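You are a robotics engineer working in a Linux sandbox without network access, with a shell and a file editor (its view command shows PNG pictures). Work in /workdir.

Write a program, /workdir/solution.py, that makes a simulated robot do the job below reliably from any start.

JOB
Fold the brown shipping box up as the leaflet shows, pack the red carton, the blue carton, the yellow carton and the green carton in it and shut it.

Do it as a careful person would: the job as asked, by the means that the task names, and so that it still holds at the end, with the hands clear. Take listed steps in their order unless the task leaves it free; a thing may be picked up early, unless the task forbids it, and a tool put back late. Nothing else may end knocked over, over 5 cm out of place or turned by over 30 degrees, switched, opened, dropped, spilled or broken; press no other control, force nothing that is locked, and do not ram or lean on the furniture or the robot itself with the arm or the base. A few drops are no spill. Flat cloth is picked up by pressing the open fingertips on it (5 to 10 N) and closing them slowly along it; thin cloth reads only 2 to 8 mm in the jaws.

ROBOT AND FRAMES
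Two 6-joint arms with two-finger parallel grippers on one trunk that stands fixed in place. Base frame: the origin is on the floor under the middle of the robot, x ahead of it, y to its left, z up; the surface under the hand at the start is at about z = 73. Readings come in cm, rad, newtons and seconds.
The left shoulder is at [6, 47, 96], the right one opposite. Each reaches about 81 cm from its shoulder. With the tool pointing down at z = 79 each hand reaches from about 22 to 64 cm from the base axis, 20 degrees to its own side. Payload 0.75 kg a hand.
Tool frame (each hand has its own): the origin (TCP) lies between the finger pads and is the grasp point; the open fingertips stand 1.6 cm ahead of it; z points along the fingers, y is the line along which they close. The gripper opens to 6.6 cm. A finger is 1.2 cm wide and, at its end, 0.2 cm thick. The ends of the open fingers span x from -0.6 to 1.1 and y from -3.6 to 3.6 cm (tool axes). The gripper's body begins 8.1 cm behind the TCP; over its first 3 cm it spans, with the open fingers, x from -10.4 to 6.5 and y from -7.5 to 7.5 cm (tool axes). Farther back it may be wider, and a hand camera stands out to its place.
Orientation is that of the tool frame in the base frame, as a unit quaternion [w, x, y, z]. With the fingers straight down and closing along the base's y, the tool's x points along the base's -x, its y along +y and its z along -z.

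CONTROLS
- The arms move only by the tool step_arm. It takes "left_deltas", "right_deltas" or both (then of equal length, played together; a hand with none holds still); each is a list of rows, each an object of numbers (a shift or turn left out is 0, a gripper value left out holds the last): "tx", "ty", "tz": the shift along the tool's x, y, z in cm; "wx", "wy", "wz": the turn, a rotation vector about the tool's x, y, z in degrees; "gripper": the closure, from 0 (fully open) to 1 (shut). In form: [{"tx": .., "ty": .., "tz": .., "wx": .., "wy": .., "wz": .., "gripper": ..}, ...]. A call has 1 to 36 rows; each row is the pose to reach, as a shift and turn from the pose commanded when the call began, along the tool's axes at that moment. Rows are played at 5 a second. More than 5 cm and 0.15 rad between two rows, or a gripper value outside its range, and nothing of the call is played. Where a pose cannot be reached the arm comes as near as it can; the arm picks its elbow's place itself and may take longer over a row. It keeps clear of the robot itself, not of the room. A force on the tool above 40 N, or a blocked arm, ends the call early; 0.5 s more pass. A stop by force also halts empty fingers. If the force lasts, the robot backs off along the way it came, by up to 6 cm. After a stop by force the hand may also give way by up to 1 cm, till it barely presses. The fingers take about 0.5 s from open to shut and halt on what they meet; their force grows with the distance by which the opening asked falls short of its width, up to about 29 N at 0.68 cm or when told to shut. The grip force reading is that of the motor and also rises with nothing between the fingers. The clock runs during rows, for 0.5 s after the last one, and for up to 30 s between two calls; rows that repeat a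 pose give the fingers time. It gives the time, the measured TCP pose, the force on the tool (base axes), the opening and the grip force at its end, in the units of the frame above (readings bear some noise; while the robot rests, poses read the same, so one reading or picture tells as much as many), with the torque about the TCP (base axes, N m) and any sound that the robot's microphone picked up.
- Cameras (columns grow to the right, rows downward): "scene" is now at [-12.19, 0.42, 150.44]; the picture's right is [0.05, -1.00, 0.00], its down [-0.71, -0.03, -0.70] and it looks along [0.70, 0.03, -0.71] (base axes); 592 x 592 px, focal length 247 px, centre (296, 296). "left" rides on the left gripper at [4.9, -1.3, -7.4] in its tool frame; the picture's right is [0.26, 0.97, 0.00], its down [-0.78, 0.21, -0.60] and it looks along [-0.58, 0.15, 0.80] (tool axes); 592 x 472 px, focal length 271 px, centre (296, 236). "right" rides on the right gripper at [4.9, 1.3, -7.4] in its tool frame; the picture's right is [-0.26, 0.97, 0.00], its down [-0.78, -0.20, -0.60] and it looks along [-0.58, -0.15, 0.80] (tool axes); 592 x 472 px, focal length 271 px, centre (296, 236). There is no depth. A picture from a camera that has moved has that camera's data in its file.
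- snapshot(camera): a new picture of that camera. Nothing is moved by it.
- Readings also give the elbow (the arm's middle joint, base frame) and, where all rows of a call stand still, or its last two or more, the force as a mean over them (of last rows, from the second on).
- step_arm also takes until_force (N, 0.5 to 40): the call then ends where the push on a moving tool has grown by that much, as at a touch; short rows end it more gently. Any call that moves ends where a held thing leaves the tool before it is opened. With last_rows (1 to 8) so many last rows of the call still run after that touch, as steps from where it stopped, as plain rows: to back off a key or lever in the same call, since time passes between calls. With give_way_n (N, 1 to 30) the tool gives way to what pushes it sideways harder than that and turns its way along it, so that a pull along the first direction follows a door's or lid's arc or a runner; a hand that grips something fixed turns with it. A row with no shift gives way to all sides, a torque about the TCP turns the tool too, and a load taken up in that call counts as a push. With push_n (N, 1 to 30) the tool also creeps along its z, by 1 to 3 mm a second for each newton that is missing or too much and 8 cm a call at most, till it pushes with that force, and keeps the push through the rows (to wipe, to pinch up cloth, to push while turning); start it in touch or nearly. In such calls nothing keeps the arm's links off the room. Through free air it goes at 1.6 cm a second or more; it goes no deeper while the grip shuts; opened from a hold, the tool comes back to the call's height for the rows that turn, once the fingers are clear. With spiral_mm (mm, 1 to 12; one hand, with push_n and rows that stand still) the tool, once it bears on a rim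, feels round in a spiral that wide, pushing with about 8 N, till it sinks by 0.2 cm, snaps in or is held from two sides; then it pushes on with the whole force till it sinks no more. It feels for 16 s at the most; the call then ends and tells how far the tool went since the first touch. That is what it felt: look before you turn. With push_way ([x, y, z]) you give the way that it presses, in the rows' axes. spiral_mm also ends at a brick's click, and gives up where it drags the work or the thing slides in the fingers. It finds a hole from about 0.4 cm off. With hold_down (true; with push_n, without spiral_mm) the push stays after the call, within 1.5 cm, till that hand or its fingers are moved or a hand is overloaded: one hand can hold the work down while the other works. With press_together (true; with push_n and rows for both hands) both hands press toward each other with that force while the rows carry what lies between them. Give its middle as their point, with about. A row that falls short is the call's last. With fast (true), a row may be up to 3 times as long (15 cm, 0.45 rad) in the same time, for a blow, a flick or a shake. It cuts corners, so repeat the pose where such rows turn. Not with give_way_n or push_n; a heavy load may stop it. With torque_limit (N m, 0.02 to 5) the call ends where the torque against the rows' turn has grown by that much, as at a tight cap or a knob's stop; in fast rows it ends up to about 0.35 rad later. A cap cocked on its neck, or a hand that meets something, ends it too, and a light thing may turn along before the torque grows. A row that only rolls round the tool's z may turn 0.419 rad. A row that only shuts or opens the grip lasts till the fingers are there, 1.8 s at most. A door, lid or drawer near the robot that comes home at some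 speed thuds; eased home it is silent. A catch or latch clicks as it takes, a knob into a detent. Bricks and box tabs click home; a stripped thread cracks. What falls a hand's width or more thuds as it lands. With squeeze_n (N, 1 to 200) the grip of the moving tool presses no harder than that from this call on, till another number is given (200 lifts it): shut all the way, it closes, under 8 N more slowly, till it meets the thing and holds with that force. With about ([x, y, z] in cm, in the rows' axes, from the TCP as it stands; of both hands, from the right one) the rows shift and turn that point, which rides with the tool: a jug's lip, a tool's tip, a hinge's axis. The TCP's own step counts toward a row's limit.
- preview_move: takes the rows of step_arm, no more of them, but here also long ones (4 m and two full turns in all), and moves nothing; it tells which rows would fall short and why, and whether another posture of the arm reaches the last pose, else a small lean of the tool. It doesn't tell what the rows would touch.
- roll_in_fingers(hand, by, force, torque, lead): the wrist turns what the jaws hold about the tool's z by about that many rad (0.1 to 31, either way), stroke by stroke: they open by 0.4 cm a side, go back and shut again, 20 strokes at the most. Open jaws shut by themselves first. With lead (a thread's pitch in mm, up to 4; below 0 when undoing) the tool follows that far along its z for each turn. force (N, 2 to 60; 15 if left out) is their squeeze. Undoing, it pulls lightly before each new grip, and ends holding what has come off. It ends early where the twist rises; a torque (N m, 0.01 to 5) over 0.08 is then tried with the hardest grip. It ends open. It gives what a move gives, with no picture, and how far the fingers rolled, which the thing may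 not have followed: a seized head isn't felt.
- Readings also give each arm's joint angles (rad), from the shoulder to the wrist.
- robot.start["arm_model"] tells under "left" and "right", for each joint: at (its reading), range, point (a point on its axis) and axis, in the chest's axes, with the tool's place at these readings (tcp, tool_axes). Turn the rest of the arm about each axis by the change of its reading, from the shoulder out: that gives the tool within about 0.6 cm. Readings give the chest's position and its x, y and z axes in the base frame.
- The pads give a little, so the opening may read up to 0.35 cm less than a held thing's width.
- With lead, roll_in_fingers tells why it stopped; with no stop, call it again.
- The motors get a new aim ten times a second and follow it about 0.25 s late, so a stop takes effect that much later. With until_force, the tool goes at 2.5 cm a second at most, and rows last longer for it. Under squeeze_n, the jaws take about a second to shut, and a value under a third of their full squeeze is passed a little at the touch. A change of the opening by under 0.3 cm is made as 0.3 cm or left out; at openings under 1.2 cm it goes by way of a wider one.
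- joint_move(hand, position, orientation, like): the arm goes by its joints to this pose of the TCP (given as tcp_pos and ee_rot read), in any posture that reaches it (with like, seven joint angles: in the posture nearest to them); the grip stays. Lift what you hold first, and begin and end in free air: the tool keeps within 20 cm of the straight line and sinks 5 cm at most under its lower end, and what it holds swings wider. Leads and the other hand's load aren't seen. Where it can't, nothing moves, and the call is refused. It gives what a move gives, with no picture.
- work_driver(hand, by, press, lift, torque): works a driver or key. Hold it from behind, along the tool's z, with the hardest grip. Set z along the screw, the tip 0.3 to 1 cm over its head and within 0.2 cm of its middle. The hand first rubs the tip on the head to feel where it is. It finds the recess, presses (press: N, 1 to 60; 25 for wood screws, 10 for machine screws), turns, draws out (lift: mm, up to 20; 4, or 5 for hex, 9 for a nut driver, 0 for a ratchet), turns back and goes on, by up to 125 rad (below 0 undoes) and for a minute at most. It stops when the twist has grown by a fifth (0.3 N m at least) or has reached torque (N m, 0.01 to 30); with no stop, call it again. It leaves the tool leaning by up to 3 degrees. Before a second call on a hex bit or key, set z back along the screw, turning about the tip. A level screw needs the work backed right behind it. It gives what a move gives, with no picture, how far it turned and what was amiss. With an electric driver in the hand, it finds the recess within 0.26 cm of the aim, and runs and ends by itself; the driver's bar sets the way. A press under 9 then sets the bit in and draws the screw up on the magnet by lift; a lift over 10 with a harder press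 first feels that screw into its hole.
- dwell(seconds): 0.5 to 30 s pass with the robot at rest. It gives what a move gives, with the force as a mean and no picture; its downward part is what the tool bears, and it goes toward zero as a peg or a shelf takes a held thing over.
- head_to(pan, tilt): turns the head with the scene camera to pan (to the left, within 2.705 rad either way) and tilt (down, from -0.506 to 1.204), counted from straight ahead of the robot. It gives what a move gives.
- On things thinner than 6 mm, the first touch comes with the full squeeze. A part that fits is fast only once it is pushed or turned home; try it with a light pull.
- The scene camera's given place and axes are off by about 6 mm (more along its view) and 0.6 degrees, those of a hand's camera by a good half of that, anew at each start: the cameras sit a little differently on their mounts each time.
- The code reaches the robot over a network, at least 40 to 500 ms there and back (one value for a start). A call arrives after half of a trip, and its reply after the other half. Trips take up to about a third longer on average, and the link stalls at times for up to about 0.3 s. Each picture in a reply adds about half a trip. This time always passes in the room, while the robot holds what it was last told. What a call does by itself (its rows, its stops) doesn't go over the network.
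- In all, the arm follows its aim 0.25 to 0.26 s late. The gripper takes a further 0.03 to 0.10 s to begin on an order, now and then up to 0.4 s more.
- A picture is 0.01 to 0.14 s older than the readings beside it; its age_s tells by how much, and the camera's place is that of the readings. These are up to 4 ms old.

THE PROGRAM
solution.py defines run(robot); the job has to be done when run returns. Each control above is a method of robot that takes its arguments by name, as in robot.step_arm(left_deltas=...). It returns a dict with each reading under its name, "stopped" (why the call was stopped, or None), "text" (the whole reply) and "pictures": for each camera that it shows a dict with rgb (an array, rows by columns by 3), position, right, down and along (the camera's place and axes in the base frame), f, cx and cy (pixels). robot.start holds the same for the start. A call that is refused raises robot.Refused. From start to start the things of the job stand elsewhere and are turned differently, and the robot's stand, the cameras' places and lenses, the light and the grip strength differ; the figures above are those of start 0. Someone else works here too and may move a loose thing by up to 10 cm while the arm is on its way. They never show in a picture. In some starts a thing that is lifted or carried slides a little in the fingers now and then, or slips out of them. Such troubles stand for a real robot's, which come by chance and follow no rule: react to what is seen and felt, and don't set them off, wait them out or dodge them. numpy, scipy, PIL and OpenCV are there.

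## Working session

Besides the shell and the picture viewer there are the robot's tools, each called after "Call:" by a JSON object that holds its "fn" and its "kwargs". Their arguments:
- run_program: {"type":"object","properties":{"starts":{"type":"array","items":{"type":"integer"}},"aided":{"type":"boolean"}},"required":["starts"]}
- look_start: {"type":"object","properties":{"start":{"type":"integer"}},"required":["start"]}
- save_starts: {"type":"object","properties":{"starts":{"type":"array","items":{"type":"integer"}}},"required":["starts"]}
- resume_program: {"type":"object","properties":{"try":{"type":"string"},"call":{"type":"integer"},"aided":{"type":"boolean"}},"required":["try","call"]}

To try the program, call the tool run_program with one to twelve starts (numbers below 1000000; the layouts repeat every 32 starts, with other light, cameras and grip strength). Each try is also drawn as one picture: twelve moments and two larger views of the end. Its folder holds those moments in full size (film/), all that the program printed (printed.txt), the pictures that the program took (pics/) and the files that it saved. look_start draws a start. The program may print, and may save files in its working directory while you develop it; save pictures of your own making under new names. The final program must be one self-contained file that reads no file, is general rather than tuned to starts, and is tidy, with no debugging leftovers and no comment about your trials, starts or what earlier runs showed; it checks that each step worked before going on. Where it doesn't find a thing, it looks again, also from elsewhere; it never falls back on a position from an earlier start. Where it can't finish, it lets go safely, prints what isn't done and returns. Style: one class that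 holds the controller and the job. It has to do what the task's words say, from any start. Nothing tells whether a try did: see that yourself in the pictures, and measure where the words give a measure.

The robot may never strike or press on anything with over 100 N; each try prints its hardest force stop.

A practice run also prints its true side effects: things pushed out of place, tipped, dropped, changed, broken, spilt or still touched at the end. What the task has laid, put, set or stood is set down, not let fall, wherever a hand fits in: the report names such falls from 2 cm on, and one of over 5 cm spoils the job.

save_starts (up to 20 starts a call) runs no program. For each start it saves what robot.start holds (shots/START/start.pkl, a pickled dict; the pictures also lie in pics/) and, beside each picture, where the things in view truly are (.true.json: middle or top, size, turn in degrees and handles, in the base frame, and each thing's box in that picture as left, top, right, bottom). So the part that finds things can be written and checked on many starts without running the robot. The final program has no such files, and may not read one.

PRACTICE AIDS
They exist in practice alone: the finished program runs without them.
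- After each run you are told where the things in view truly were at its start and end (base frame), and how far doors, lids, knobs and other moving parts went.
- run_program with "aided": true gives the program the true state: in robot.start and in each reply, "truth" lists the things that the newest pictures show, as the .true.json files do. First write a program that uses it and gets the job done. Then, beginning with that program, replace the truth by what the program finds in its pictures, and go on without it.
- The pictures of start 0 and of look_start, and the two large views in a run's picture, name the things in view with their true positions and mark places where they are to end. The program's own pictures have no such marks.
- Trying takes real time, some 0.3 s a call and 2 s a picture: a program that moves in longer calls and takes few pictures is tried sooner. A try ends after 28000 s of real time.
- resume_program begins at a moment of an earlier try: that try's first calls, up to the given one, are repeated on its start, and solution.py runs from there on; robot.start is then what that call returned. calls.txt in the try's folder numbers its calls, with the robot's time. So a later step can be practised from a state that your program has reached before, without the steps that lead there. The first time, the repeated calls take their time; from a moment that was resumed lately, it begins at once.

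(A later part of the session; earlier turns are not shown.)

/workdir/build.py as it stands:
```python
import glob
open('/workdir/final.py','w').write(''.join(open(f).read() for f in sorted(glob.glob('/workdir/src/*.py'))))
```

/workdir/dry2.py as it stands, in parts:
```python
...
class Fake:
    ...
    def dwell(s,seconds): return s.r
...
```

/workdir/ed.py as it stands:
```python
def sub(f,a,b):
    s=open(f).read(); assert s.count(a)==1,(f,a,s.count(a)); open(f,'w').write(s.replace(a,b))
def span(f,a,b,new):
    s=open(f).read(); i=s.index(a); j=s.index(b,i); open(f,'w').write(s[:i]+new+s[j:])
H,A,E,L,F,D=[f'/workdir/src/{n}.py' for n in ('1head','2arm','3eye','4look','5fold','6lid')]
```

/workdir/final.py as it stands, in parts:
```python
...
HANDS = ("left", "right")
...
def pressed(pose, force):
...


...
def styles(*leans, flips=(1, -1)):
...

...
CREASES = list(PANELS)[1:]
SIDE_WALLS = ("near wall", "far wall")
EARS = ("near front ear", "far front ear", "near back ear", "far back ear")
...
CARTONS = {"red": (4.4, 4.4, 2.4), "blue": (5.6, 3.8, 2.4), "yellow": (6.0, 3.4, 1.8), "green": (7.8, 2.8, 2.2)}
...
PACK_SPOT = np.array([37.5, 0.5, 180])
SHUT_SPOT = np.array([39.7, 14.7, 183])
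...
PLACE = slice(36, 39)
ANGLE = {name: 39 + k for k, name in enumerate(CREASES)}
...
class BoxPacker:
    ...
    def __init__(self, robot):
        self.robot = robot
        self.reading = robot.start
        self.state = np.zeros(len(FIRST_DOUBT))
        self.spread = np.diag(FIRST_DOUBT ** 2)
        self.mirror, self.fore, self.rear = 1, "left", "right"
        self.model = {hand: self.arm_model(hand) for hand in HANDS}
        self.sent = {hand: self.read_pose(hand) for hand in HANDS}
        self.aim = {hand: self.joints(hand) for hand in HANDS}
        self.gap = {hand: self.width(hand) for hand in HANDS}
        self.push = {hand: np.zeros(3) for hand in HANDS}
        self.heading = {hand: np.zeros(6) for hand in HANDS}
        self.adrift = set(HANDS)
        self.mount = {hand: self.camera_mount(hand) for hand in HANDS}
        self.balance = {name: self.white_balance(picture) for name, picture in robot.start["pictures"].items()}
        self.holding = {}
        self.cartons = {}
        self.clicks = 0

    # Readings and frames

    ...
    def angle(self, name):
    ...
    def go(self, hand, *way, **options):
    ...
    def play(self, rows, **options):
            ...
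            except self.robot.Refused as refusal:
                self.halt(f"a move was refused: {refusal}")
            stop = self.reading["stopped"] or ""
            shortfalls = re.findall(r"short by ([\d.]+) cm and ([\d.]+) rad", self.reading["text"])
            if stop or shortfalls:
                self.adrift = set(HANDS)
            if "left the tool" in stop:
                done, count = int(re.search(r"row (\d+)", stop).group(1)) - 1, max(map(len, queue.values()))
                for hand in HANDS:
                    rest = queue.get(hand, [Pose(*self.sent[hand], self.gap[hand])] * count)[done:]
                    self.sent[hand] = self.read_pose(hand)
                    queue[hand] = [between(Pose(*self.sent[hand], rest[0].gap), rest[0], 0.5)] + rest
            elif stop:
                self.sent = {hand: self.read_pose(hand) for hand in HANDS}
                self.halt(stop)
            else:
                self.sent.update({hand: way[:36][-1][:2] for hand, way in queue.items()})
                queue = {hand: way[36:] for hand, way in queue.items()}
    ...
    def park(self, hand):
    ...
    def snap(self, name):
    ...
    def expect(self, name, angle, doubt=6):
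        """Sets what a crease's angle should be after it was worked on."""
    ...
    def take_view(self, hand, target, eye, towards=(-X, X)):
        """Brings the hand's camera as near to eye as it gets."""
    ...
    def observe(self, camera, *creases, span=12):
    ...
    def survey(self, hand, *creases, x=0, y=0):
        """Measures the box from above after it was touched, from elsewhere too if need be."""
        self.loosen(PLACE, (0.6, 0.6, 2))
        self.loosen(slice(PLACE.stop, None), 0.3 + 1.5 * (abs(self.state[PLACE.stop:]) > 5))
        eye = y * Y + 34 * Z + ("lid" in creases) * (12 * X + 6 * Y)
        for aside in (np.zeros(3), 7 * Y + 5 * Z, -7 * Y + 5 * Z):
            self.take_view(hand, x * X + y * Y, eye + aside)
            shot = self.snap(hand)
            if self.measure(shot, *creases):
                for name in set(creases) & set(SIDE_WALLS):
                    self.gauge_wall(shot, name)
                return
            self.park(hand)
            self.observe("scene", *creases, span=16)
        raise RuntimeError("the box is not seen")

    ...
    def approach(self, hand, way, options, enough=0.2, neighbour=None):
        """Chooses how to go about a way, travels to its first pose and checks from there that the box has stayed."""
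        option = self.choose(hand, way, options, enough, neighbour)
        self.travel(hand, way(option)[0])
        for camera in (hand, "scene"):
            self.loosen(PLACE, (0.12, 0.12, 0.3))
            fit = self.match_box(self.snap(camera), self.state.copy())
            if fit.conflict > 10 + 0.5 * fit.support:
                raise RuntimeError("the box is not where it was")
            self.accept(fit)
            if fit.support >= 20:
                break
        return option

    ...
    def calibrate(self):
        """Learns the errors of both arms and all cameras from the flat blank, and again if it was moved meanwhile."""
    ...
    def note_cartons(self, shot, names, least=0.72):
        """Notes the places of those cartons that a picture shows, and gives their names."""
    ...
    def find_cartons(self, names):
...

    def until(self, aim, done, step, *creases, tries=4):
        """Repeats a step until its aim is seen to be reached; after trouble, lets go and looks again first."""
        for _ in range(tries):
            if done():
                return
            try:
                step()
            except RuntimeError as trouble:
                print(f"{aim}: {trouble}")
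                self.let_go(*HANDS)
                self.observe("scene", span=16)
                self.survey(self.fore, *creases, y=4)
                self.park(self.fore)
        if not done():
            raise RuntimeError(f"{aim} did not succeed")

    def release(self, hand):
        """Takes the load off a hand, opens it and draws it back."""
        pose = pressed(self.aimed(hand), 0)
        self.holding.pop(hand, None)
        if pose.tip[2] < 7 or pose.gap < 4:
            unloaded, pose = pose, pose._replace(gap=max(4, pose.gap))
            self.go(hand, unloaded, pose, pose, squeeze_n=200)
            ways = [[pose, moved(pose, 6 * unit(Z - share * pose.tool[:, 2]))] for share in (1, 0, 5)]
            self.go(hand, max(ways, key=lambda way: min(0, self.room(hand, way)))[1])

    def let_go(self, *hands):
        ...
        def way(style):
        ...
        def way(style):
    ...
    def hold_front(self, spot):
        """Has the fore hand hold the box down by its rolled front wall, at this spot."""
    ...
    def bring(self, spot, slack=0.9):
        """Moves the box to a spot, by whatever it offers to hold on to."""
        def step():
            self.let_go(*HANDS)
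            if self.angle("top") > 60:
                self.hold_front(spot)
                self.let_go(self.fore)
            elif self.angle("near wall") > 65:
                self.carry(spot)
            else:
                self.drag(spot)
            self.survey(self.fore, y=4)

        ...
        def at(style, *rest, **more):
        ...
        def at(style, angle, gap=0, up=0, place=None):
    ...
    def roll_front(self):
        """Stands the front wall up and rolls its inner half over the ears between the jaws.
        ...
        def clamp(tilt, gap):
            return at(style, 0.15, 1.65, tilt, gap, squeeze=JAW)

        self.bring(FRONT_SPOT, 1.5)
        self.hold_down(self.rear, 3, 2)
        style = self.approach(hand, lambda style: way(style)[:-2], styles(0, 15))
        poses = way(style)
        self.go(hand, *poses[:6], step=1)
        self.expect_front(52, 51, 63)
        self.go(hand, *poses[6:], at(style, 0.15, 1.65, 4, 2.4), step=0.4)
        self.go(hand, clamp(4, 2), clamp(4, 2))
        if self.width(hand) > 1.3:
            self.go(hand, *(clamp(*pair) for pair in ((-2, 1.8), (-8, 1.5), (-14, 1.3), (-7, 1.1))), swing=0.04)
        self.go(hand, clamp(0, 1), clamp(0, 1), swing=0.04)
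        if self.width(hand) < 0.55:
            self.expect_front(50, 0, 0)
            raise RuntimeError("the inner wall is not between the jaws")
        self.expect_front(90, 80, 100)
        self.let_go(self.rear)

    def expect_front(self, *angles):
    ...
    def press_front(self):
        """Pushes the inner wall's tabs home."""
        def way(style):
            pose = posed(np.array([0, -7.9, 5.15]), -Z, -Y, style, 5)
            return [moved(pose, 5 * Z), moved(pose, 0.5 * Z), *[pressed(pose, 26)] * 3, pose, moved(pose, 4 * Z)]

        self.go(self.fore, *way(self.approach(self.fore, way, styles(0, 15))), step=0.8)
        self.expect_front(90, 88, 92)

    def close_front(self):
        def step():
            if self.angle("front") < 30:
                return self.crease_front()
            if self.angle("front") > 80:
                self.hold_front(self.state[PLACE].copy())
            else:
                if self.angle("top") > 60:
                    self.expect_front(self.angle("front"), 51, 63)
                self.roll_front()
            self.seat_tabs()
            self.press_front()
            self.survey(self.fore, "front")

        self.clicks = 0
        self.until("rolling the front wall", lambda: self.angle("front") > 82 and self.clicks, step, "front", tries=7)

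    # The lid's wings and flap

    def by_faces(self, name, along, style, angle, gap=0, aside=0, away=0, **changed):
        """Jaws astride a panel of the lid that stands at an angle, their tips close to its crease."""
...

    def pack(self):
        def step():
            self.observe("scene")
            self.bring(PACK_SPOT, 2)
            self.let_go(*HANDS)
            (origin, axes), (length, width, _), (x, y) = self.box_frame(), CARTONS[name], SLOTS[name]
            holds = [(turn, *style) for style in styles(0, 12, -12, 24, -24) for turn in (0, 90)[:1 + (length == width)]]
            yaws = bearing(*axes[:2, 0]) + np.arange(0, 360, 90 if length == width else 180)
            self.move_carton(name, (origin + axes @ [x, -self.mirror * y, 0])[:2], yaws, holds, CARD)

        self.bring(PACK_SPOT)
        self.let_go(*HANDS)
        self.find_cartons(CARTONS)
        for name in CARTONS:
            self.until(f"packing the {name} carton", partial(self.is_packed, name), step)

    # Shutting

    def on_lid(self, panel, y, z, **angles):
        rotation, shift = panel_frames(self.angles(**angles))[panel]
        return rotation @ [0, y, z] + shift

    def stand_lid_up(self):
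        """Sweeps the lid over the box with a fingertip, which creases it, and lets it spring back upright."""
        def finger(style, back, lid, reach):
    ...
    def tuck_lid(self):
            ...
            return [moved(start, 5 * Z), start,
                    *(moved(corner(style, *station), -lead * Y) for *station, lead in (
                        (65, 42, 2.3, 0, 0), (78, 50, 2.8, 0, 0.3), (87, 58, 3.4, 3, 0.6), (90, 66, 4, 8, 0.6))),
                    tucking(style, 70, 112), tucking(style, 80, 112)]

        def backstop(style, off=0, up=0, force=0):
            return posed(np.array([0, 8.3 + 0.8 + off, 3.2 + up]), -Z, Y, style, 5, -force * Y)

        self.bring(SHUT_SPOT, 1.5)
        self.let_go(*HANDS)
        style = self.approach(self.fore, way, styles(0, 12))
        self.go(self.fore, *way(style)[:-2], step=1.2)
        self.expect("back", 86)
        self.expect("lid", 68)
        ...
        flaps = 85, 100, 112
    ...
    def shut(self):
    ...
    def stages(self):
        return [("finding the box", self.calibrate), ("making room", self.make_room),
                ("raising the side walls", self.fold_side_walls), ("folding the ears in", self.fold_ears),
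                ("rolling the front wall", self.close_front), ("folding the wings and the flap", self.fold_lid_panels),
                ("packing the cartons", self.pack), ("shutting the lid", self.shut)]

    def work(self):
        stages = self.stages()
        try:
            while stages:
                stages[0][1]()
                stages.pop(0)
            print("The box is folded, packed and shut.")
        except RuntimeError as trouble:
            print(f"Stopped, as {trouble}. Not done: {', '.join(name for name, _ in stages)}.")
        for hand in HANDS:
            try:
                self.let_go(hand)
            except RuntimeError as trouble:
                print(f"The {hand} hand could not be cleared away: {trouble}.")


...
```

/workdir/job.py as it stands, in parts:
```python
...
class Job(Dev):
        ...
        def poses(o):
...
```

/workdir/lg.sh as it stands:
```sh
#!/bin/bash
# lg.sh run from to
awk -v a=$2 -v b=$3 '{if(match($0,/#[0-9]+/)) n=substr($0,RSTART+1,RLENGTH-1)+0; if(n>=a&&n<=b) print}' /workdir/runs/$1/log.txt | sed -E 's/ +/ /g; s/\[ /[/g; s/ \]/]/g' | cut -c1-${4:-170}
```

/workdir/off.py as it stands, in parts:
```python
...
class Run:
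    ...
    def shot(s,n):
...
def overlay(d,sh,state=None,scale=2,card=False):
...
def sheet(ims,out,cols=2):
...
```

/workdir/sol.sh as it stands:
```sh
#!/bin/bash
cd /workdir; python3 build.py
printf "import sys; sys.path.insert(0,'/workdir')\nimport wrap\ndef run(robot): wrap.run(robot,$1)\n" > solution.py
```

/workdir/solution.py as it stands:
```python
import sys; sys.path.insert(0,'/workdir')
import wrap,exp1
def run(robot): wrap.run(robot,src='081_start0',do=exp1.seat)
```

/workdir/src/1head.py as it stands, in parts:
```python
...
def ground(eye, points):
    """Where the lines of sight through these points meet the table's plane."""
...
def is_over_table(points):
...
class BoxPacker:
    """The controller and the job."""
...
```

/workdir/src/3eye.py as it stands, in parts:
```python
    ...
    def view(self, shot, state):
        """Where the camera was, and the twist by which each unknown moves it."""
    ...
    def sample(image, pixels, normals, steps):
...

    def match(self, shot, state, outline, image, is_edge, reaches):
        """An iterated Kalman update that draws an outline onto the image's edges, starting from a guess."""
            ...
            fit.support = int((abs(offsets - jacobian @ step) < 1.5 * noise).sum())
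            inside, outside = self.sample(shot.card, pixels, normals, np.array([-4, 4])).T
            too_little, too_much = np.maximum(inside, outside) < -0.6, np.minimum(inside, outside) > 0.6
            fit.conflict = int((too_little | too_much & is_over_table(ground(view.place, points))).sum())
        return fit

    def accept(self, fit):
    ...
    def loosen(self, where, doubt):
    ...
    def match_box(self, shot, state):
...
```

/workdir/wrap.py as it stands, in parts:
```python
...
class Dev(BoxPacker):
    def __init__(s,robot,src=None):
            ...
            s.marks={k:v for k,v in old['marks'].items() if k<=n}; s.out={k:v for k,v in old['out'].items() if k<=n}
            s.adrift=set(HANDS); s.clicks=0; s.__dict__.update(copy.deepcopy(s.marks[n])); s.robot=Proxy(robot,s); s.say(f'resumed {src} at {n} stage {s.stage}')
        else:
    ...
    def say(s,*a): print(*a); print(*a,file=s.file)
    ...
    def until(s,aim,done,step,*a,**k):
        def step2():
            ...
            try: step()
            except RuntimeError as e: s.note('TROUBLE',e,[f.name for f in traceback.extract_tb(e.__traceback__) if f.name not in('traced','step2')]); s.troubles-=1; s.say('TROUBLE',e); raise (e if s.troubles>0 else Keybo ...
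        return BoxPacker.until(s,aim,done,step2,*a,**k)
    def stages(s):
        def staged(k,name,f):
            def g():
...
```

```bash
cd /workdir && ./lg.sh 081_start16 419 494 200 | sed -E 's/nW=[0-9]+\?? nfe=[0-9]+\?? nbe=[0-9]+\??//; s/fW=[0-9]+\?? ffe=[0-9]+\?? fbe=[0-9]+\??//; s/ (nfe|nbe|ffe|fbe|top|in|fr)=[0-9\/?]+//g; s/ e\[[^]]*\]//' | grep -v "option\|approach" | cut -c1-130
```

```text
 #419 L4 [0.18 -7.67 2.14] F[-2. 1. 1.] w4.0/0 | [40. 1.3 176.] t0  
 #420 L1 [0.22 -7.71 1.91] F[-1. 1. 7.] w0.8/32 | [39.9 1.3 176.] t0  
 #421 L3 [0.21 -7.65 1.91] F[-4. 4. 16.] w0.8/33 | [39.9 1.3 176.] t0  
 > slide left [40 9 176]
 #422 L14 [-0.18 -15.23 2.] F[-2. 3. 11.] w0.8/32 | [40.8 8.7 175.] t0  
 > survey right back lid
 #423 R12 [9.77 18.92 24.39] F[1. 5. -1.] w6.6/0 | [40.8 8.7 175.] t0  
 #424 snap right | [40.8 8.7 175.] t0  
 fit right 180/32 d[0.15 0.2 -0.62] dq0.01
 fit right 180/32 d[0.14 0.2 -0.63] dq0.01
 fit right 180/32 d[0.14 0.2 -0.63] dq0.01
 fit right 179/32 d[0.16 0.21 -0.64] dq0.00
 fit right 180/32 d[0.15 0.21 -0.64] dq0.00
 fit right 180/32 d[0.15 0.21 -0.64] dq0.00
 #425 R12 [7.01 42.6 19.05] F[-3. -3. 0.] w6.6/0 | [40.8 8.8 175.] t0  
 #426 snap scene | [40.8 8.8 175.] t0  
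 fit scene 333/6 d[0.4 0.05 -0.74] dq0.00
 fit scene 331/6 d[0.41 0.06 -0.75] dq0.00
 fit scene 331/6 d[0.41 0.06 -0.75] dq0.00
 -> err [-0.4 0.25 0.26] fW=92/89
 #427 R12 [10.22 24.49 29.74] F[-0. 4. -1.] w6.6/0 | [40.7 8.8 175.] t0  
 #428 snap right | [40.7 8.8 175.] t0  
 fit right 210/24 d[-0.21 0.07 0.05] dq0.04
 fit right 210/24 d[-0.21 0.07 0.05] dq0.04
 fit right 210/24 d[-0.21 0.07 0.05] dq0.04
 -> err [-0.51 0.33 0.31] bk=2/-1
 > fork_up right [0. 8.15 0.15] 24.05 -8.3 6 2 90 25
 #429 R23 [-0.08 31.91 8.68] F[-0. -0. 2.] w4.6/0 | [40.7 8.8 175.] t0  
 #430 snap right | [40.7 8.8 175.] t0  
 fit right 108/5 d[-0.08 -0.22 -0.07] dq0.06
 -> err [-0.59 0.1 0.25]
 #431 L10 [0.26 -8.2 2.08] F[-5. 4. -1.] w0.8/32 R10 [-0.08 32. 3.75] e[-0.08 0.01 -0.01] F[2. 2. 3.] w4.6/0 | [40.9 9. 175.] t8  
 #432 R5 [-0.03 28.42 3.7] F[3. 2. 3.] w4.6/0 | [40.9 9. 175.] t8  
 #433 L11 [0.08 -7.97 2.02] F[2. -3. 13.] w0.8/33 R11 [-0.21 28.06 5.67] e[-0.21 0.07 -0.09] F[4. 4. 1.] w4.6/1 | [41.1 9. 176.] t
 #434 R28 [-0.03 6.52 22.97] F[5. 7. -1.] w4.6/0 | [41.1 9. 176.] t1 lid=12 flap=2  
 #435 | [41.1 9. 176.] t1 lid=11 flap=2  
 #436 R22 [-0.02 26.51 9.89] F[-1. -1. 2.] w4.6/0 | [41.1 9. 176.] t0  
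 #437 R7 [0.02 31.43 13.82] F[-4. -2. -2.] w4.6/0 | [41.1 9. 176.] t0  
 > survey right back lid
 #438 R23 [9.66 18.91 24.37] F[0. 1. 2.] w6.6/0 | [41.1 9. 176.] t0 bk=32  
 #439 snap right | [41.1 9. 176.] t0 bk=32  
 fit right 166/31 d[0.4 0.28 0.73] dq0.01
 fit right 166/31 d[0.4 0.28 0.74] dq0.01
 fit right 166/31 d[0.41 0.28 0.71] dq0.01
 fit right 169/31 d[0.42 0.32 0.67] dq0.01
 fit right 168/31 d[0.42 0.3 0.7] dq0.01
 fit right 167/31 d[0.41 0.29 0.72] dq0.01
 #440 R12 [6.6 42.58 19.08] F[-4. -3. 0.] w6.6/0 | [41.1 9. 176.] t0 bk=32  
 #441 snap scene | [41.1 9. 176.] t0 bk=32  
 fit scene 333/3 d[0.49 0.28 0.18] dq0.01
 fit scene 335/3 d[0.49 0.31 0.43] dq0.01
 fit scene 336/3 d[0.49 0.31 0.39] dq0.01
 -> err [-0.5 0.21 -0.37] lid=4/-0 flap=-2/1 fW=92/89
 #442 R12 [10.19 24.37 29.67] F[1. 4. -1.] w6.6/0 | [41.1 9. 176.] t0 bk=32  
 #443 snap right | [41.1 9. 176.] t0 bk=32  
 fit right 227/23 d[-0.17 -0.01 0.35] dq0.01
 fit right 230/23 d[-0.17 -0.01 0.37] dq0.01
 fit right 231/23 d[-0.17 -0. 0.38] dq0.01
 -> err [-0.67 0.2 0.01] flap=-2/1
 > slide left [40 6 155]
 #444 L16 [-1.96 -3.98 1.99] F[1. -2. 16.] w0.8/33 | [40.3 5.8 155.] t0 bk=32  
 > survey right back lid
 #445 R5 [9.67 18.84 24.27] F[-2. 5. -1.] w6.6/0 | [40.3 5.8 155.] t0 bk=32  
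 #446 snap right | [40.3 5.8 155.] t0 bk=32  
 fit right 156/32 d[-0.25 0.02 0.12] dq0.01
 fit right 159/32 d[-0.26 0.02 0.12] dq0.01
 fit right 160/32 d[-0.25 0.02 0.11] dq0.01
 fit right 158/32 d[-0.26 0.02 0.12] dq0.01
 fit right 156/32 d[-0.26 0.02 0.12] dq0.01
 fit right 155/32 d[-0.26 0.02 0.12] dq0.01
 #447 R11 [-7.38 39.61 19.03] F[-3. -3. 1.] w6.6/0 | [40.3 5.8 155.] t0 bk=32  
 #448 snap scene | [40.3 5.8 155.] t0 bk=32  
 fit scene 301/0 d[-0.22 -0.11 -0.36] dq0.01
 fit scene 307/0 d[-0.18 -0.06 -0.07] dq0.01
 fit scene 307/0 d[-0.19 -0.07 -0.12] dq0.00
 -> err [-0.48 0.14 -0.07] lid=3/-0 flap=-1/1
 #449 R10 [10.31 24.55 29.75] F[-2. 3. -2.] w6.6/0 | [40.3 5.8 155.] t0 bk=32  
 #450 snap right | [40.3 5.8 155.] t0 bk=32  
 fit right 223/23 d[-0.16 0. 0.15] dq0.01
 fit right 226/24 d[-0.15 0.01 0.16] dq0.01
 fit right 227/24 d[-0.16 0.01 0.16] dq0.01
 -> err [-0.64 0.15 0.09] flap=-1/1
 #451 R17 [-14.44 22.78 16.86] F[5. 6. 1.] w4.6/0 | [40.3 5.8 155.] t0 bk=32  
 #452 R3 [-14.35 22.76 11.39] F[-2. -0. 1.] w4.6/0 | [40.3 5.7 155.] t0 bk=32?  
 #453 snap right | [40.3 5.7 155.] t0 bk=32?  
 fit right 113/2 d[0.27 -0.17 0.02] dq0.08
 -> err [-0.37 0.08 0.11]
 #454 R4 [-11.02 22.28 7.51] F[-1. -1. 1.] w4.6/0 | [40.3 5.7 155.] t0 bk=32?  
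 #455 R6 [-10.25 21.6 8.91] F[-6. -3. -3.] w0.5/8 | [40.2 5.7 154.] t0 bk=32?   fwg=31
 #456 R36 [-9.26 21.13 9.22] F[1. 6. -0.] w0.2/33 | [40.4 5.7 155.] t0 bk=29   fwg=92
 #457 R3 [-9.43 21.09 9.22] F[3. 6. -0.] w2.7/1 | [40.4 5.7 155.] t0 bk=29   fwg=66
 #458 R3 [-9.77 21.02 15.22] F[-1. 0. -3.] w2.7/0 | [40.3 5.7 155.] t0 bk=29?   fwg=60
 > survey right back lid far wing
 #459 R13 [9.68 18.95 24.43] F[1. -6. -0.] w6.6/0 | [40.3 5.7 155.] t0 bk=33   fwg=60?
 #460 snap right | [40.3 5.7 155.] t0 bk=33   fwg=60?
 fit right 169/33 d[-0.15 0.05 -0.02] dq0.00
 fit right 169/33 d[-0.16 0.05 -0.01] dq0.00
 fit right 169/33 d[-0.15 0.05 -0.02] dq0.00
 fit right 169/33 d[-0.16 0.06 -0.] dq0.00
 fit right 170/33 d[-0.16 0.05 -0.01] dq0.00
 fit right 169/33 d[-0.15 0.06 -0.03] dq0.00
 #461 R11 [-7.34 39.26 19.09] F[-2. -4. 1.] w6.6/0 | [40.3 5.7 155.] t0 bk=33   fwg=60
 #462 snap scene | [40.3 5.7 155.] t0 bk=33   fwg=60
 fit scene 312/0 d[-0.1 0.09 -0.32] dq0.00
 fit scene 310/0 d[-0.08 0.11 -0.05] dq0.00
 fit scene 312/0 d[-0.08 0.11 -0.] dq0.00
 -> err [-0.47 0.17 -0.22] fwg=65/60
 #463 R10 [10.19 24.48 29.68] F[-2. 4. -2.] w6.6/0 | [40.3 5.7 155.] t0 bk=33   fwg=60?
 #464 snap right | [40.3 5.7 155.] t0 bk=33   fwg=60?
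 fit right 239/25 d[-0.12 0. 0.22] dq0.01
 fit right 242/25 d[-0.12 0. 0.23] dq0.01
 fit right 240/25 d[-0.12 0.01 0.23] dq0.01
 -> err [-0.59 0.17 0.01]
@@ 464 folding the near wing | err [-0.59 0.17 0.01]
> fold_in_air near wing
 > slide left [46 5 180]
 #465 L17 [-2.48 -8.84 1.91] F[1. -0. 17.] w0.8/33 | [46.6 4.9 179.] t0 bk=33   fwg=60
 > survey right back lid
 #466 R6 [9.68 18.91 24.25] F[0. -1. 2.] w6.6/0 | [46.7 4.9 179.] t0 bk=33   fwg=60?
 #467 snap right | [46.7 4.9 179.] t0 bk=33   fwg=60?
 fit right 173/43 d[-0.04 0.25 0.2] dq0.00
 fit right 171/44 d[-0.04 0.25 0.2] dq0.01
 fit right 172/43 d[-0.04 0.25 0.2] dq0.01
 fit right 173/43 d[-0.04 0.26 0.2] dq0.00
 fit right 171/43 d[-0.04 0.26 0.2] dq0.00
 fit right 172/44 d[-0.04 0.26 0.19] dq0.00
 #468 R12 [15.98 37.94 19.09] F[-3. -3. -1.] w6.6/0 | [46.7 4.9 179.] t0 bk=33   fwg=60?
 #469 snap scene | [46.7 4.9 179.] t0 bk=33   fwg=60?
 fit scene 269/31 d[-0. 0.22 -0.59] dq0.00
 fit scene 270/31 d[-0. 0.23 -0.58] dq0.00
 fit scene 269/31 d[-0. 0.23 -0.54] dq0.00
 -> err [-0.7 0.33 0.42] fW=92/89
 #470 R12 [10.24 24.48 29.69] F[2. 4. -0.] w6.6/0 | [46.7 4.9 179.] t0 bk=33   fwg=60?
 #471 snap right | [46.7 4.9 179.] t0 bk=33   fwg=60?
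 fit right 201/48 d[-0.02 -0.07 0.51] dq0.01
 fit right 201/49 d[-0.02 -0.08 0.53] dq0.01
 fit right 201/49 d[-0.02 -0.08 0.54] dq0.01
 fit right 205/48 d[-0.09 -0.2 0.76] dq0.01
 fit right 206/48 d[-0.09 -0.2 0.79] dq0.01
 fit right 206/48 d[-0.09 -0.2 0.77] dq0.01
 #472 R12 [15.67 38.46 18.9] F[-0. -1. 2.] w6.6/0 | [46.7 4.9 179.] t0 bk=33   fwg=60?
 #473 snap scene | [46.7 4.9 179.] t0 bk=33   fwg=60?
 fit scene 280/33 d[0.01 0.03 0.07] dq0.00
 fit scene 283/33 d[0. 0.03 0.06] dq0.00
 fit scene 283/33 d[0. 0.03 0.07] dq0.00
 -> err [-0.7 0.35 0.49] fW=92/89
 #474 R13 [10. 13.84 29.05] F[2. 6. -2.] w6.6/0 | [46.7 4.9 179.] t0 bk=33   fwg=60?
 #475 snap right | [46.7 4.9 179.] t0 bk=33   fwg=60?
 fit right 197/18 d[0.11 -0.06 0.21] dq0.01
 fit right 196/18 d[0.11 -0.06 0.22] dq0.01
 fit right 196/18 d[0.11 -0.06 0.22] dq0.01
 -> err [-0.59 0.3 0.7]
 #476 R10 [14.31 22.72 16.92] F[-1. -4. -1.] w4.6/0 | [46.7 4.9 179.] t0 bk=33   fwg=60?
 #477 R3 [14.28 22.67 11.5] F[0. -1. 2.] w4.6/0 | [46.7 4.9 179.] t0 bk=33?   fwg=60?
 #478 snap right | [46.7 4.9 179.] t0 bk=33?   fwg=60?
 fit right 192/28 d[0.03 -0.12 -0.04] dq0.02
 -> err [-0.56 0.18 0.65]
 #479 R4 [11. 22.07 7.68] F[2. 2. 1.] w4.6/0 | [46.7 4.9 179.] t0 bk=33?   fwg=60?
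 #480 R6 [9.99 21.29 9.03] F[3. 3. -2.] w0.4/8 | [46.9 5. 180.] t0 bk=33? lid=-2  nwg=31  fwg=60?
 #481 R36 [9.29 21. 9.26] F[-4. -5. -1.] w0.2/32 | [46.6 4.9 178.] t0 bk=29  nwg=92  fwg=60?
 #482 R3 [9.43 21. 9.26] F[-3. -4. -1.] w2.7/0 | [46.6 4.9 179.] t0 bk=29  nwg=66  fwg=60?
 #483 R3 [9.69 20.85 15.26] F[-0. -0. -3.] w2.7/0 | [46.7 4.9 179.] t0 bk=29?  nwg=60  fwg=60?
 > survey right back lid near wing
 #484 R12 [9.73 18.99 24.4] F[-2. -5. -0.] w6.6/0 | [46.7 4.9 179.] t0 bk=33  nwg=60  fwg=60?
 #485 snap right | [46.7 4.9 179.] t0 bk=33  nwg=60  fwg=60?
 fit right 175/43 d[-0.01 -0.04 -0.1] dq0.00
 fit right 176/43 d[-0.03 -0.06 -0.03] dq0.00
 fit right 176/43 d[-0.02 -0.05 -0.03] dq0.00
 fit right 174/43 d[-0.01 -0.04 -0.1] dq0.00
 fit right 180/43 d[-0.03 -0.06 -0.03] dq0.00
 fit right 179/43 d[-0.03 -0.06 -0.03] dq0.00
 #486 R12 [16.07 38.26 18.99] F[-3. -2. 0.] w6.6/0 | [46.7 4.9 179.] t0 bk=33  nwg=60  fwg=60?
 #487 snap scene | [46.7 4.9 179.] t0 bk=33  nwg=60  fwg=60?
 fit scene 296/32 d[-0.03 0.04 -0.34] dq0.00
 fit scene 305/33 d[-0.04 -0. -0.6] dq0.00
 fit scene 300/32 d[-0.04 -0.01 -0.61] dq0.00
 -> err [-0.6 0.18 0.05] bk=40/33 lid=-8/-1 nwg=65/60
 #488 R12 [10.08 24.39 29.78] F[2. 3. -0.] w6.6/0 | [46.7 4.9 179.] t0 bk=33  nwg=60  fwg=60?
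 #489 snap right | [46.7 4.9 179.] t0 bk=33  nwg=60  fwg=60?
 fit right 210/63 d[-0.1 -0.04 0.52] dq0.01
 fit right 210/64 d[-0.1 -0.04 0.54] dq0.01
 fit right 210/63 d[-0.1 -0.04 0.54] dq0.01
 fit right 211/64 d[-0.16 -0.12 0.83] dq0.01
 fit right 214/63 d[-0.16 -0.11 0.81] dq0.01
 fit right 214/63 d[-0.16 -0.11 0.81] dq0.01
 #490 R12 [15.51 38.36 18.99] F[0. -0. 1.] w6.6/0 | [46.7 4.9 179.] t0 bk=33  nwg=60  fwg=60?
 #491 snap scene | [46.7 4.9 179.] t0 bk=33  nwg=60  fwg=60?
 fit scene 307/34 d[0.01 -0.01 0.03] dq0.00
 fit scene 311/34 d[0.01 -0.01 0.02] dq0.00
 fit scene 309/34 d[0.01 -0.01 0.03] dq0.00
 -> err [-0.59 0.17 0.07] bk=40/33 lid=-8/-1 nwg=65/60
 #492 R13 [10.04 13.89 29.] F[2. 6. -2.] w6.6/0 | [46.7 4.9 179.] t0 bk=33  nwg=60  fwg=60?
 #493 snap right | [46.7 4.9 179.] t0 bk=33  nwg=60  fwg=60?
 fit right 210/19 d[0.04 0.06 0.19] dq0.01
 fit right 212/21 d[0.04 0.07 0.18] dq0.01
 fit right 205/21 d[0.03 0.06 0.17] dq0.01
 -> err [-0.55 0.22 0.26] bk=37/33 lid=-5/-1 nwg=63/60
@@ 493 folding the flap | err [-0.55 0.22 0.26] bk=37/33 lid=-5/-1 nwg=63/60
> fold_in_air flap
 > slide left [40 4 182]
 #494 L13 [6.91 -6.53 1.9] F[-4. 3. 10.] w0.8/33 | [40.6 3.9 182.] t0 bk=33  nwg=60  fwg=60?
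 > survey right back lid
```

```bash
cd /workdir && cat > a10.py <<'E'
from off import *
ims=[]
R=Run('081_start16')
for n in (467,489):
    d,sh=R.shot(n); ims+= [overlay(d,sh,scale=1.3),overlay(d,sh,scale=1.3,card=True)]
    f=BoxPacker.match_box(d,sh,d.state.copy()); print(f.support,f.conflict,d.balance)
sheet(ims,'v.png')
E
python3 a10.py
```

```text
173 43 {'scene': array([0.97, 1.  , 1.08]), 'right': array([0.96, 1.  , 1.15]), 'left': array([0.96, 1.  , 1.08])}
205 62 {'scene': array([0.97, 1.  , 1.08]), 'right': array([0.96, 1.  , 1.15]), 'left': array([0.96, 1.  , 1.08])}
```

View /workdir/v.png

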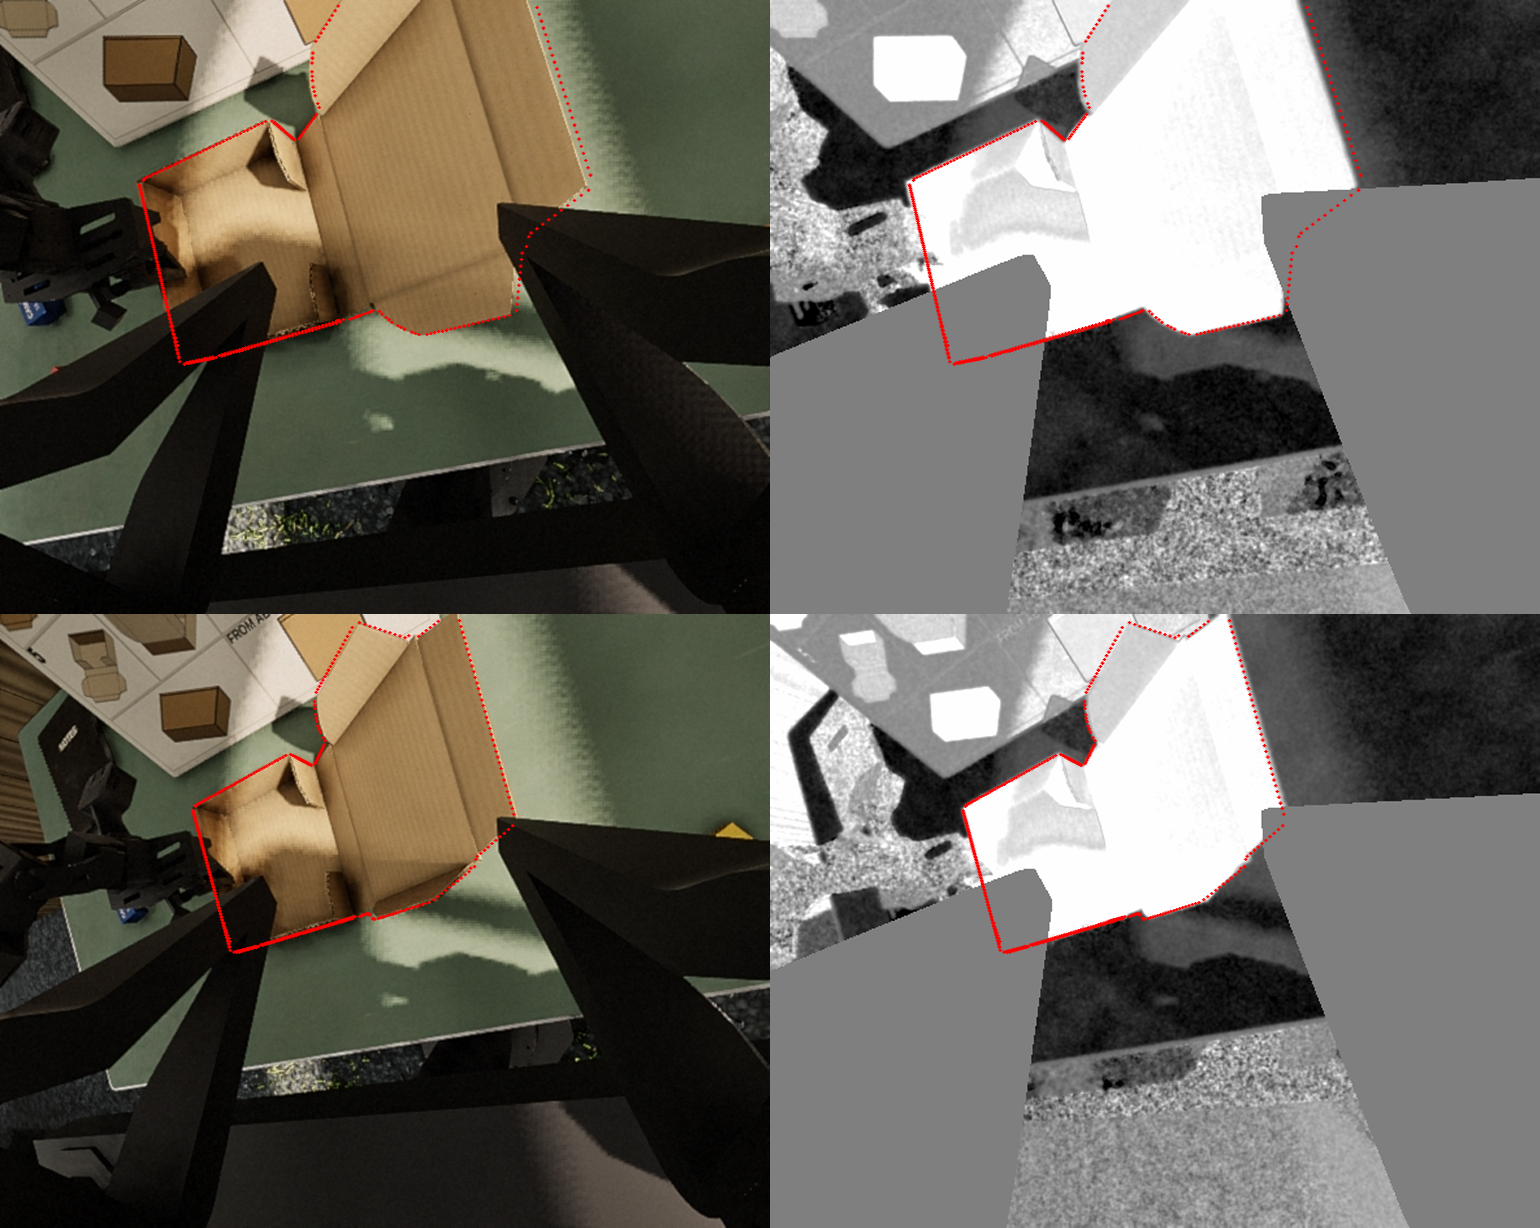

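```bash
cd /workdir && python3 - <<'E'
from ed import *
span(E,'            inside, outside = self.sample(shot.card, pixels, normals, np.array([-4, 4])).T','        return fit\n','''            fit.conflict = self.conflict(shot, pixels, normals, is_over_table(ground(view.place, points)))
''')
sub(E,'    def match(self, shot, state, outline,','''    def conflict(self, shot, pixels, normals, over_table):
        """At how many points of an outline the picture shows no card at all, or the same card on both sides."""
        card, rgb = (self.sample(image, pixels, normals, np.array([-4, 4])) for image in (shot.card, shot.rgb))
        alike = abs(rgb[:, 0] - rgb[:, 1]).max(1) < 0.15 * rgb[:, 0, 0]
        return int(((card.max(1) < -0.6) | (card.min(1) > 0.6) & alike & over_table).sum())

    def match(self, shot, state, outline,''')
E
python3 build.py; cat > a12.py <<'E'
from off import *
import sys
rng=np.random.default_rng(0)
for run in sys.argv[1:]:
    R=Run(run); rows=[]
    for n in sorted(R.files):
        if n<34 or n not in R.M or n-1 not in R.M: continue
        d,sh=R.shot(n); d.clicks=0
        post=R.M[n]; d.state=post['state'].copy(); d.loosen(PLACE,(.12,.12,.3))
        f=BoxPacker.match_box(d,sh,d.state.copy()); out=[n,sh.name[0],f.support,f.conflict]
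        for dist in (1.5,5):
            a=rng.uniform(0,6.3); d.state=post['state'].copy(); d.state[PLACE]+=[dist*np.cos(a),dist*np.sin(a),0]
            g=BoxPacker.match_box(d,sh,d.state.copy()); out+=[g.support,g.conflict]
        rows.append(out)
    A=np.array([r[2:] for r in rows])
    alarm=lambda s,c:c>10+.5*s
    print(run,len(A),'unsound',[tuple(r[:4]) for r in rows if r[3]>3+.15*r[2]],'alarm',alarm(A[:,0],A[:,1]).sum())
    for k,t in((2,1.5),(4,5)):
        seen=A[:,0]>=20
        print('   moved',t,'alarm',alarm(A[seen,k],A[seen,k+1]).mean().round(2),'missed&accepted',(~alarm(A[seen,k],A[seen,k+1])&(A[seen,k]>=20)).mean().round(2),
          'tight',(A[seen,k+1]>6+.25*A[seen,k]).mean().round(2),'false',(A[:,1]>6+.25*A[:,0]).sum())
E
(python3 a12.py 081_start16 081_start2 081_start25 & python3 a12.py 081_start7 081_start12 081_start0; wait) 2>&1 | cut -c1-400
```

```text
081_start7 125 unsound [] alarm 0
   moved 1.5 alarm 0.16 missed&accepted 0.82 tight 0.2 false 0
   moved 5 alarm 0.94 missed&accepted 0.05 tight 0.96 false 0
081_start12 145 unsound [] alarm 0
   moved 1.5 alarm 0.15 missed&accepted 0.83 tight 0.19 false 0
   moved 5 alarm 0.93 missed&accepted 0.06 tight 0.95 false 0
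081_start0 95 unsound [(473, 'l', 72, 15), (485, 'l', 61, 22), (494, 'l', 140, 71), (498, 'l', 176, 35), (505, 'r', 30, 18), (509, 'l', 9, 50)] alarm 1
   moved 1.5 alarm 0.23 missed&accepted 0.77 tight 0.29 false 4
   moved 5 alarm 0.97 missed&accepted 0.03 tight 0.98 false 4
081_start16 162 unsound [(241, 'l', 39, 12), (394, 'l', 26, 8), (506, 'r', 144, 31)] alarm 0
   moved 1.5 alarm 0.11 missed&accepted 0.86 tight 0.18 false 0
   moved 5 alarm 0.81 missed&accepted 0.17 tight 0.91 false 0
081_start2 98 unsound [(481, 'l', 57, 164), (498, 'l', 150, 28), (502, 'l', 178, 31), (513, 'l', 7, 41)] alarm 2
   moved 1.5 alarm 0.23 missed&accepted 0.73 tight 0.28 false 2
   moved 5 alarm 0.92 missed&accepted 0.06 tight 0.92 false 2
081_start25 99 unsound [(469, 'l', 65, 15), (481, 'l', 54, 21), (490, 'l', 130, 68), (505, 'l', 14, 17)] alarm 0
   moved 1.5 alarm 0.18 missed&accepted 0.82 tight 0.24 false 3
   moved 5 alarm 0.92 missed&accepted 0.07 tight 0.96 false 3
```

```bash
cd /workdir && python3 - <<'E'
from ed import *
span(F,'    def until(self, aim','    def release(self','''    def until(self, aim, done, step, *creases, tries=4):
        """Repeats a step until its aim is seen to be reached; after trouble, lets go and looks again first."""
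        upset = False
        for tries_left in range(tries, -1, -1):
            try:
                if upset:
                    self.recover(*creases)
                upset = False
                if done():
                    return
                if tries_left:
                    step()
            except RuntimeError as trouble:
                print(f"{aim}: {trouble}")
                upset = True
        raise RuntimeError(f"{aim} did not succeed")

    def recover(self, *creases):
        self.let_go(*HANDS)
        self.observe("scene", span=16)
        self.survey(self.fore, *creases, y=4)
        self.park(self.fore)

''')
sub(F,'''            if self.angle("top") > 60:
                self.hold_front(spot)''','''            if self.locked:
                self.hold_front(spot)''')
sub(F,'''        self.expect_front(52, 51, 63)
        self.go(hand, *poses[6:], at(style, 0.15, 1.65, 4, 2.4), step=0.4)
''','''        self.expect_front(52, 51, 63)
        self.clicks = 0
        self.go(hand, *poses[6:], step=0.4)
        self.go(hand, at(style, 0.15, 1.65, 4, 2.4), step=0.4)
''')
sub(F,'''        self.clicks = 0
        self.until("rolling the front wall", lambda: self.angle("front") > 82 and self.clicks, step, "front", tries=7)
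''','''        self.until("rolling the front wall", lambda: self.angle("front") > 82 and self.clicks, step, "front", tries=7)
        self.locked = (*SIDE_WALLS, *EARS, "front", "top", "inner")
        for name in self.locked:
            self.expect(name, 89.5, 0.4)
''')
sub(F,'''        self.go(self.fore, *way(self.approach(self.fore, way, styles(0, 15))), step=0.8)
        self.expect_front(90, 88, 92)
''','''        self.go(self.fore, *way(self.approach(self.fore, way, styles(0, 15))), step=0.8)
''')
sub(F,'''            self.press_front()
            self.survey(self.fore, "front")''','''            self.press_front()
            self.expect_front(90, 88, 92)
            self.survey(self.fore, "front")''')
sub(F,'[0, -7.9, 5.15]','[0, -7.7, 5.15]'); sub(F,'pressed(pose, 26)','pressed(pose, 27)')
sub(H,'        self.clicks = 0\n','        self.clicks = 0\n        self.locked = ()\n')
sub(L,'''        self.loosen(slice(PLACE.stop, None), 0.3 + 1.5 * (abs(self.state[PLACE.stop:]) > 5))
''','''        for name in set(CREASES) - set(self.locked):
            self.loosen(ANGLE[name], 1.8 if abs(self.angle(name)) > 5 else 0.3)
''')
sub(L,'fit.conflict > 10 + 0.5 * fit.support','fit.conflict > 8 + 0.28 * fit.support')
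sub(D,'''        self.bring(SHUT_SPOT, 1.5)
        self.let_go(*HANDS)
''','''        self.bring(SHUT_SPOT, 1.5)
        self.let_go(*HANDS)
        self.press_front()
''')
span(D,'''        self.bring(PACK_SPOT)
        self.let_go(*HANDS)
        self.find_cartons(CARTONS)''','    # Shutting','''        def all_packed():
            self.take_view(self.fore, 0 * Z, 34 * Z)
            seen = self.note_cartons(self.snap(self.fore), CARTONS, 0.6)
            self.park(self.fore)
            self.find_cartons(set(CARTONS) - seen)
            return all(map(self.is_packed, CARTONS))

        def pack_all():
            for name in CARTONS:
                self.until(f"packing the {name} carton", partial(self.is_packed, name), partial(step, name))

        self.bring(PACK_SPOT)
        self.let_go(*HANDS)
        self.until("packing the cartons", all_packed, pack_all, tries=2)

''')
sub(D,'''    def pack(self):
        def step():''','''    def pack(self):
        def step(name):''')
span(D,'    def work(self):','        for hand in HANDS:\n            try:','''    def work(self):
        stages = self.stages()
        try:
            self.calibrate()
            while stages:
                name, stage = stages[0]
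                finished = []
                self.until(name, lambda: finished, lambda: finished.append(stage()), tries=2)
                stages.pop(0)
            print("The box is folded, packed and shut.")
        except RuntimeError as trouble:
            print(f"Stopped, as {trouble}. Not done: {', '.join(name for name, _ in stages)}.")
''')
sub(D,'''        return [("finding the box", self.calibrate), ("making room", self.make_room),
                ("raising the side walls", self.fold_side_walls), ("folding the ears in", self.fold_ears),
                ("rolling the front wall", self.close_front), ("folding the wings and the flap", self.fold_lid_panels),
                ("packing the cartons", self.pack), ("shutting the lid", self.shut)]''','''        return [("making room", self.make_room), ("raising the side walls", self.fold_side_walls),
                ("folding the ears in", self.fold_ears), ("rolling the front wall", self.close_front),
                ("folding the wings and the flap", self.fold_lid_panels), ("packing the cartons", self.pack),
                ("shutting the lid", self.shut)]''')
sub('/workdir/wrap.py','s.clicks=0; ','s.clicks=0; s.locked=(); ')
sub('/workdir/wrap.py',"    def stages(s):\n","    def calibrate(s):\n        if s.n==0: BoxPacker.calibrate(s)\n    def stages(s):\n")
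sub('/workdir/wrap.py',"s.say(f'resumed {src} at {n} stage {s.stage}')","s.n=n; s.say(f'resumed {src} at {n} stage {s.stage}')")
sub('/workdir/wrap.py',"s.troubles-=1; s.say('TROUBLE',e);","s.troubles-=1; print('TROUBLE',s.n,str(e)[:90]);")
E
python3 build.py; python3 -m pyflakes final.py 2>/dev/null; cat dry2.py | head -60
```

```text
import pickle,json,sys,time,numpy as np,traceback
from final import *
import final
np.set_printoptions(precision=2,suppress=True,linewidth=190)
class Fake:
    class Refused(Exception): pass
    def __init__(s,n):
        s.start=pickle.load(open(f'/workdir/shots/{n}/start.pkl','rb')); s.r=dict(s.start); s.n=0; s.rows=0
        s.truth={t['name']:t for t in json.load(open(f'/workdir/shots/{n}/pics/000_scene.true.json'))['things']}
    def step_arm(s,**k):
        s.n+=1; d=s.d; L=set()
        for h in HANDS:
            rows=k.get(h+'_deltas')
            if not rows: continue
            L.add(len(rows)); assert len(rows)<=36
            p0,R0=d.sent[h]; lp,lR=p0,R0
            for r in rows:
                p=p0+R0@[r['tx'],r['ty'],r['tz']]; R=R0@turn(np.radians([r['wx'],r['wy'],r['wz']]))
                if max(np.linalg.norm(p-lp)/5,np.linalg.norm(spin(lR,R))/.15)>(3 if k.get('fast') else 1): print('ROW TOO LONG',np.linalg.norm(p-lp),np.linalg.norm(spin(lR,R)),[f.name for f in traceback.extract_stack()[-7:]])
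                lp,lR=p,R
            q=np.zeros(7); q[JOINTS]=d.aim[h]; s.r=dict(s.r); s.r[h+'_joint angles']=q
            s.r[h+'_gripper_width']=max(s.held,JAW*(1-r['gripper']))
        assert len(L)==1,L
        s.rows+=L.pop(); s.r['stopped']=None; s.r['text']=''; s.r['left_finger_force']=s.r['right_finger_force']=9
        return s.r
    held=0
    def dwell(s,seconds): return s.r
    def joint_move(s,**k): return s.r
class Dry(BoxPacker):
    log=None; cartonly=False; thresh=.1
    def __init__(s,n,seed,amp=1):
        r=Fake(n); r.d=s; BoxPacker.__init__(s,r); s.rng=np.random.default_rng(seed); s.log=[]
        s.state[:12]=s.rng.uniform(-1,1,12)*np.radians([1.5,1,1.2,5,3,5]*2)*amp
        s.tc={k:np.array([*r.truth[k+' carton']['centre'][:2],r.truth[k+' carton']['yaw']]) for k in CARTONS}
    def snap(s,name): s.robot.n+=1; return SimpleNamespace(name=name)
    def develop(s,*a): return None
    def match_fingers(s,sh): pass
    def match_box(s,sh,st): return SimpleNamespace(state=st,spread=s.spread,support=100,conflict=0)
    def search(s,sh,st,*a): return 1,st.copy()
    def scan(s,sh,st,n): return st
    def is_sound(s,f): return True
    def find_blank(s,sh):
        b=s.robot.truth['brown shipping box']; yaw=b['yaw']%360; s.mirror=1 if 90<yaw<270 else -1
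        s.state[PLACE]=b['centre'][0],s.mirror*b['centre'][1],yaw if s.mirror>0 else (180-yaw)%360
        s.fore,s.rear=HANDS[::s.mirror]; return True
    def expect(s,name,a,d=6):
        if name.endswith('wall') and a>80: a=87
        if name=='lid' and a>80: a=91
        BoxPacker.expect(s,name,a,d)
    def note_cartons(s,sh,names,least=0):
        if len(names)==1 and getattr(s,'looks',1)%2==0: s.cartons[s.now]=np.array(s.goal)
        for k in names:
            if k not in s.cartons: s.cartons[k]=s.tc[k]
        return set(names)
    def sample(s,im,px,*a): return -np.ones(len(px))
    def view(s,*a): return SimpleNamespace(project=lambda p:p[:,:2])
    def move_carton(s,name,*a,**k):
        s.robot.held=CARTONS[name][1]-.1
        try: s.now=name; return BoxPacker.move_carton(s,name,*a,**k)
        finally: s.robot.held=0
```

```bash
cd /workdir && sed -n 60,100p dry2.py; sed -i "s/s.r\['text'\]=''/s.r['text']='heard: click'/" dry2.py && python3 - <<'E'
s=open('/workdir/dry2.py').read()
s=s.replace("    def move_carton(s,name,*a,**k):","""    def roll_front(s):
        s.robot.held=.9
        try: return BoxPacker.roll_front(s)
        finally: s.robot.held=0
    def move_carton(s,name,*a,**k):""",1)
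s=s.replace("def dwell(s,seconds): return s.r","def dwell(s,seconds): return s.r")
open('/workdir/dry2.py','w').write(s)
E
time python3 dry2.py 0.05 1 8 2>&1 | tail -20 | cut -c1-200
```

```text
        finally: s.robot.held=0
    def snap(s,name): s.robot.n+=1; return SimpleNamespace(name=name,card=None)
    def choose(s,hand,way,options,enough=.2,neighbour=None):
        who='>'.join(f.name for f in traceback.extract_stack()[-5:-1] if f.name not in('approach','step','until','<lambda>'))
        try: o=BoxPacker.choose(s,hand,way,options,enough,neighbour)
        except RuntimeError:
            print('  NO ROOM',who,hand,[round(s.room(hand,way(o),neighbour),2) for o in options][:12]); raise
        if 'move_carton' in who:
            s.goal=s.to_base(way(o)[-1]).tip[:2].tolist()+[o[1]]; s.looks=getattr(s,'looks',0)+1
            if s.looks%2==0 and s.cartonly: print('    ',s.now,s.cartons[s.now],'->',np.array(s.goal),o[0],round(s.room(hand,way(o)),2),options.index(o))
        r=s.room(hand,way(o),neighbour); s.log.append((who,r))
        if r<s.thresh: print('  ',who,hand,o if not isinstance(o,Pose) else '',round(r,2))
        return o
if __name__=='__main__':
    for n in map(int,sys.argv[2:]):
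        d=Dry(n,n); d.thresh=float(sys.argv[1]); t=time.time()
        if d.thresh<0:
            d.cartonly=True; d.find_blank(None); d.let_go(*HANDS)
            try:
                d.make_room(); d.state[PLACE]=PACK_SPOT
                for k in CREASES: d.expect(k,0 if k in('back','lid') else 88)
                d.pack()
            except RuntimeError as e: print('FAIL',e)
        else: d.work()
        pass; print(n,'calls',d.robot.n,'rows',d.robot.rows,f'{time.time()-t:.0f}s',d.state[:12]*57.3)
The box is folded, packed and shut.
1 calls 557 rows 4308 29s [0. 0. 0. 0. 0. 0. 0. 0. 0. 0. 0. 0.]
The box is folded, packed and shut.
8 calls 538 rows 4239 18s [0. 0. 0. 0. 0. 0. 0. 0. 0. 0. 0. 0.]
real	0m47.692s
user	0m47.741s
sys	0m0.108s
```

```bash
cd /workdir && ./sol.sh "budget=3900,troubles=6"
```

```text
(no output)
```

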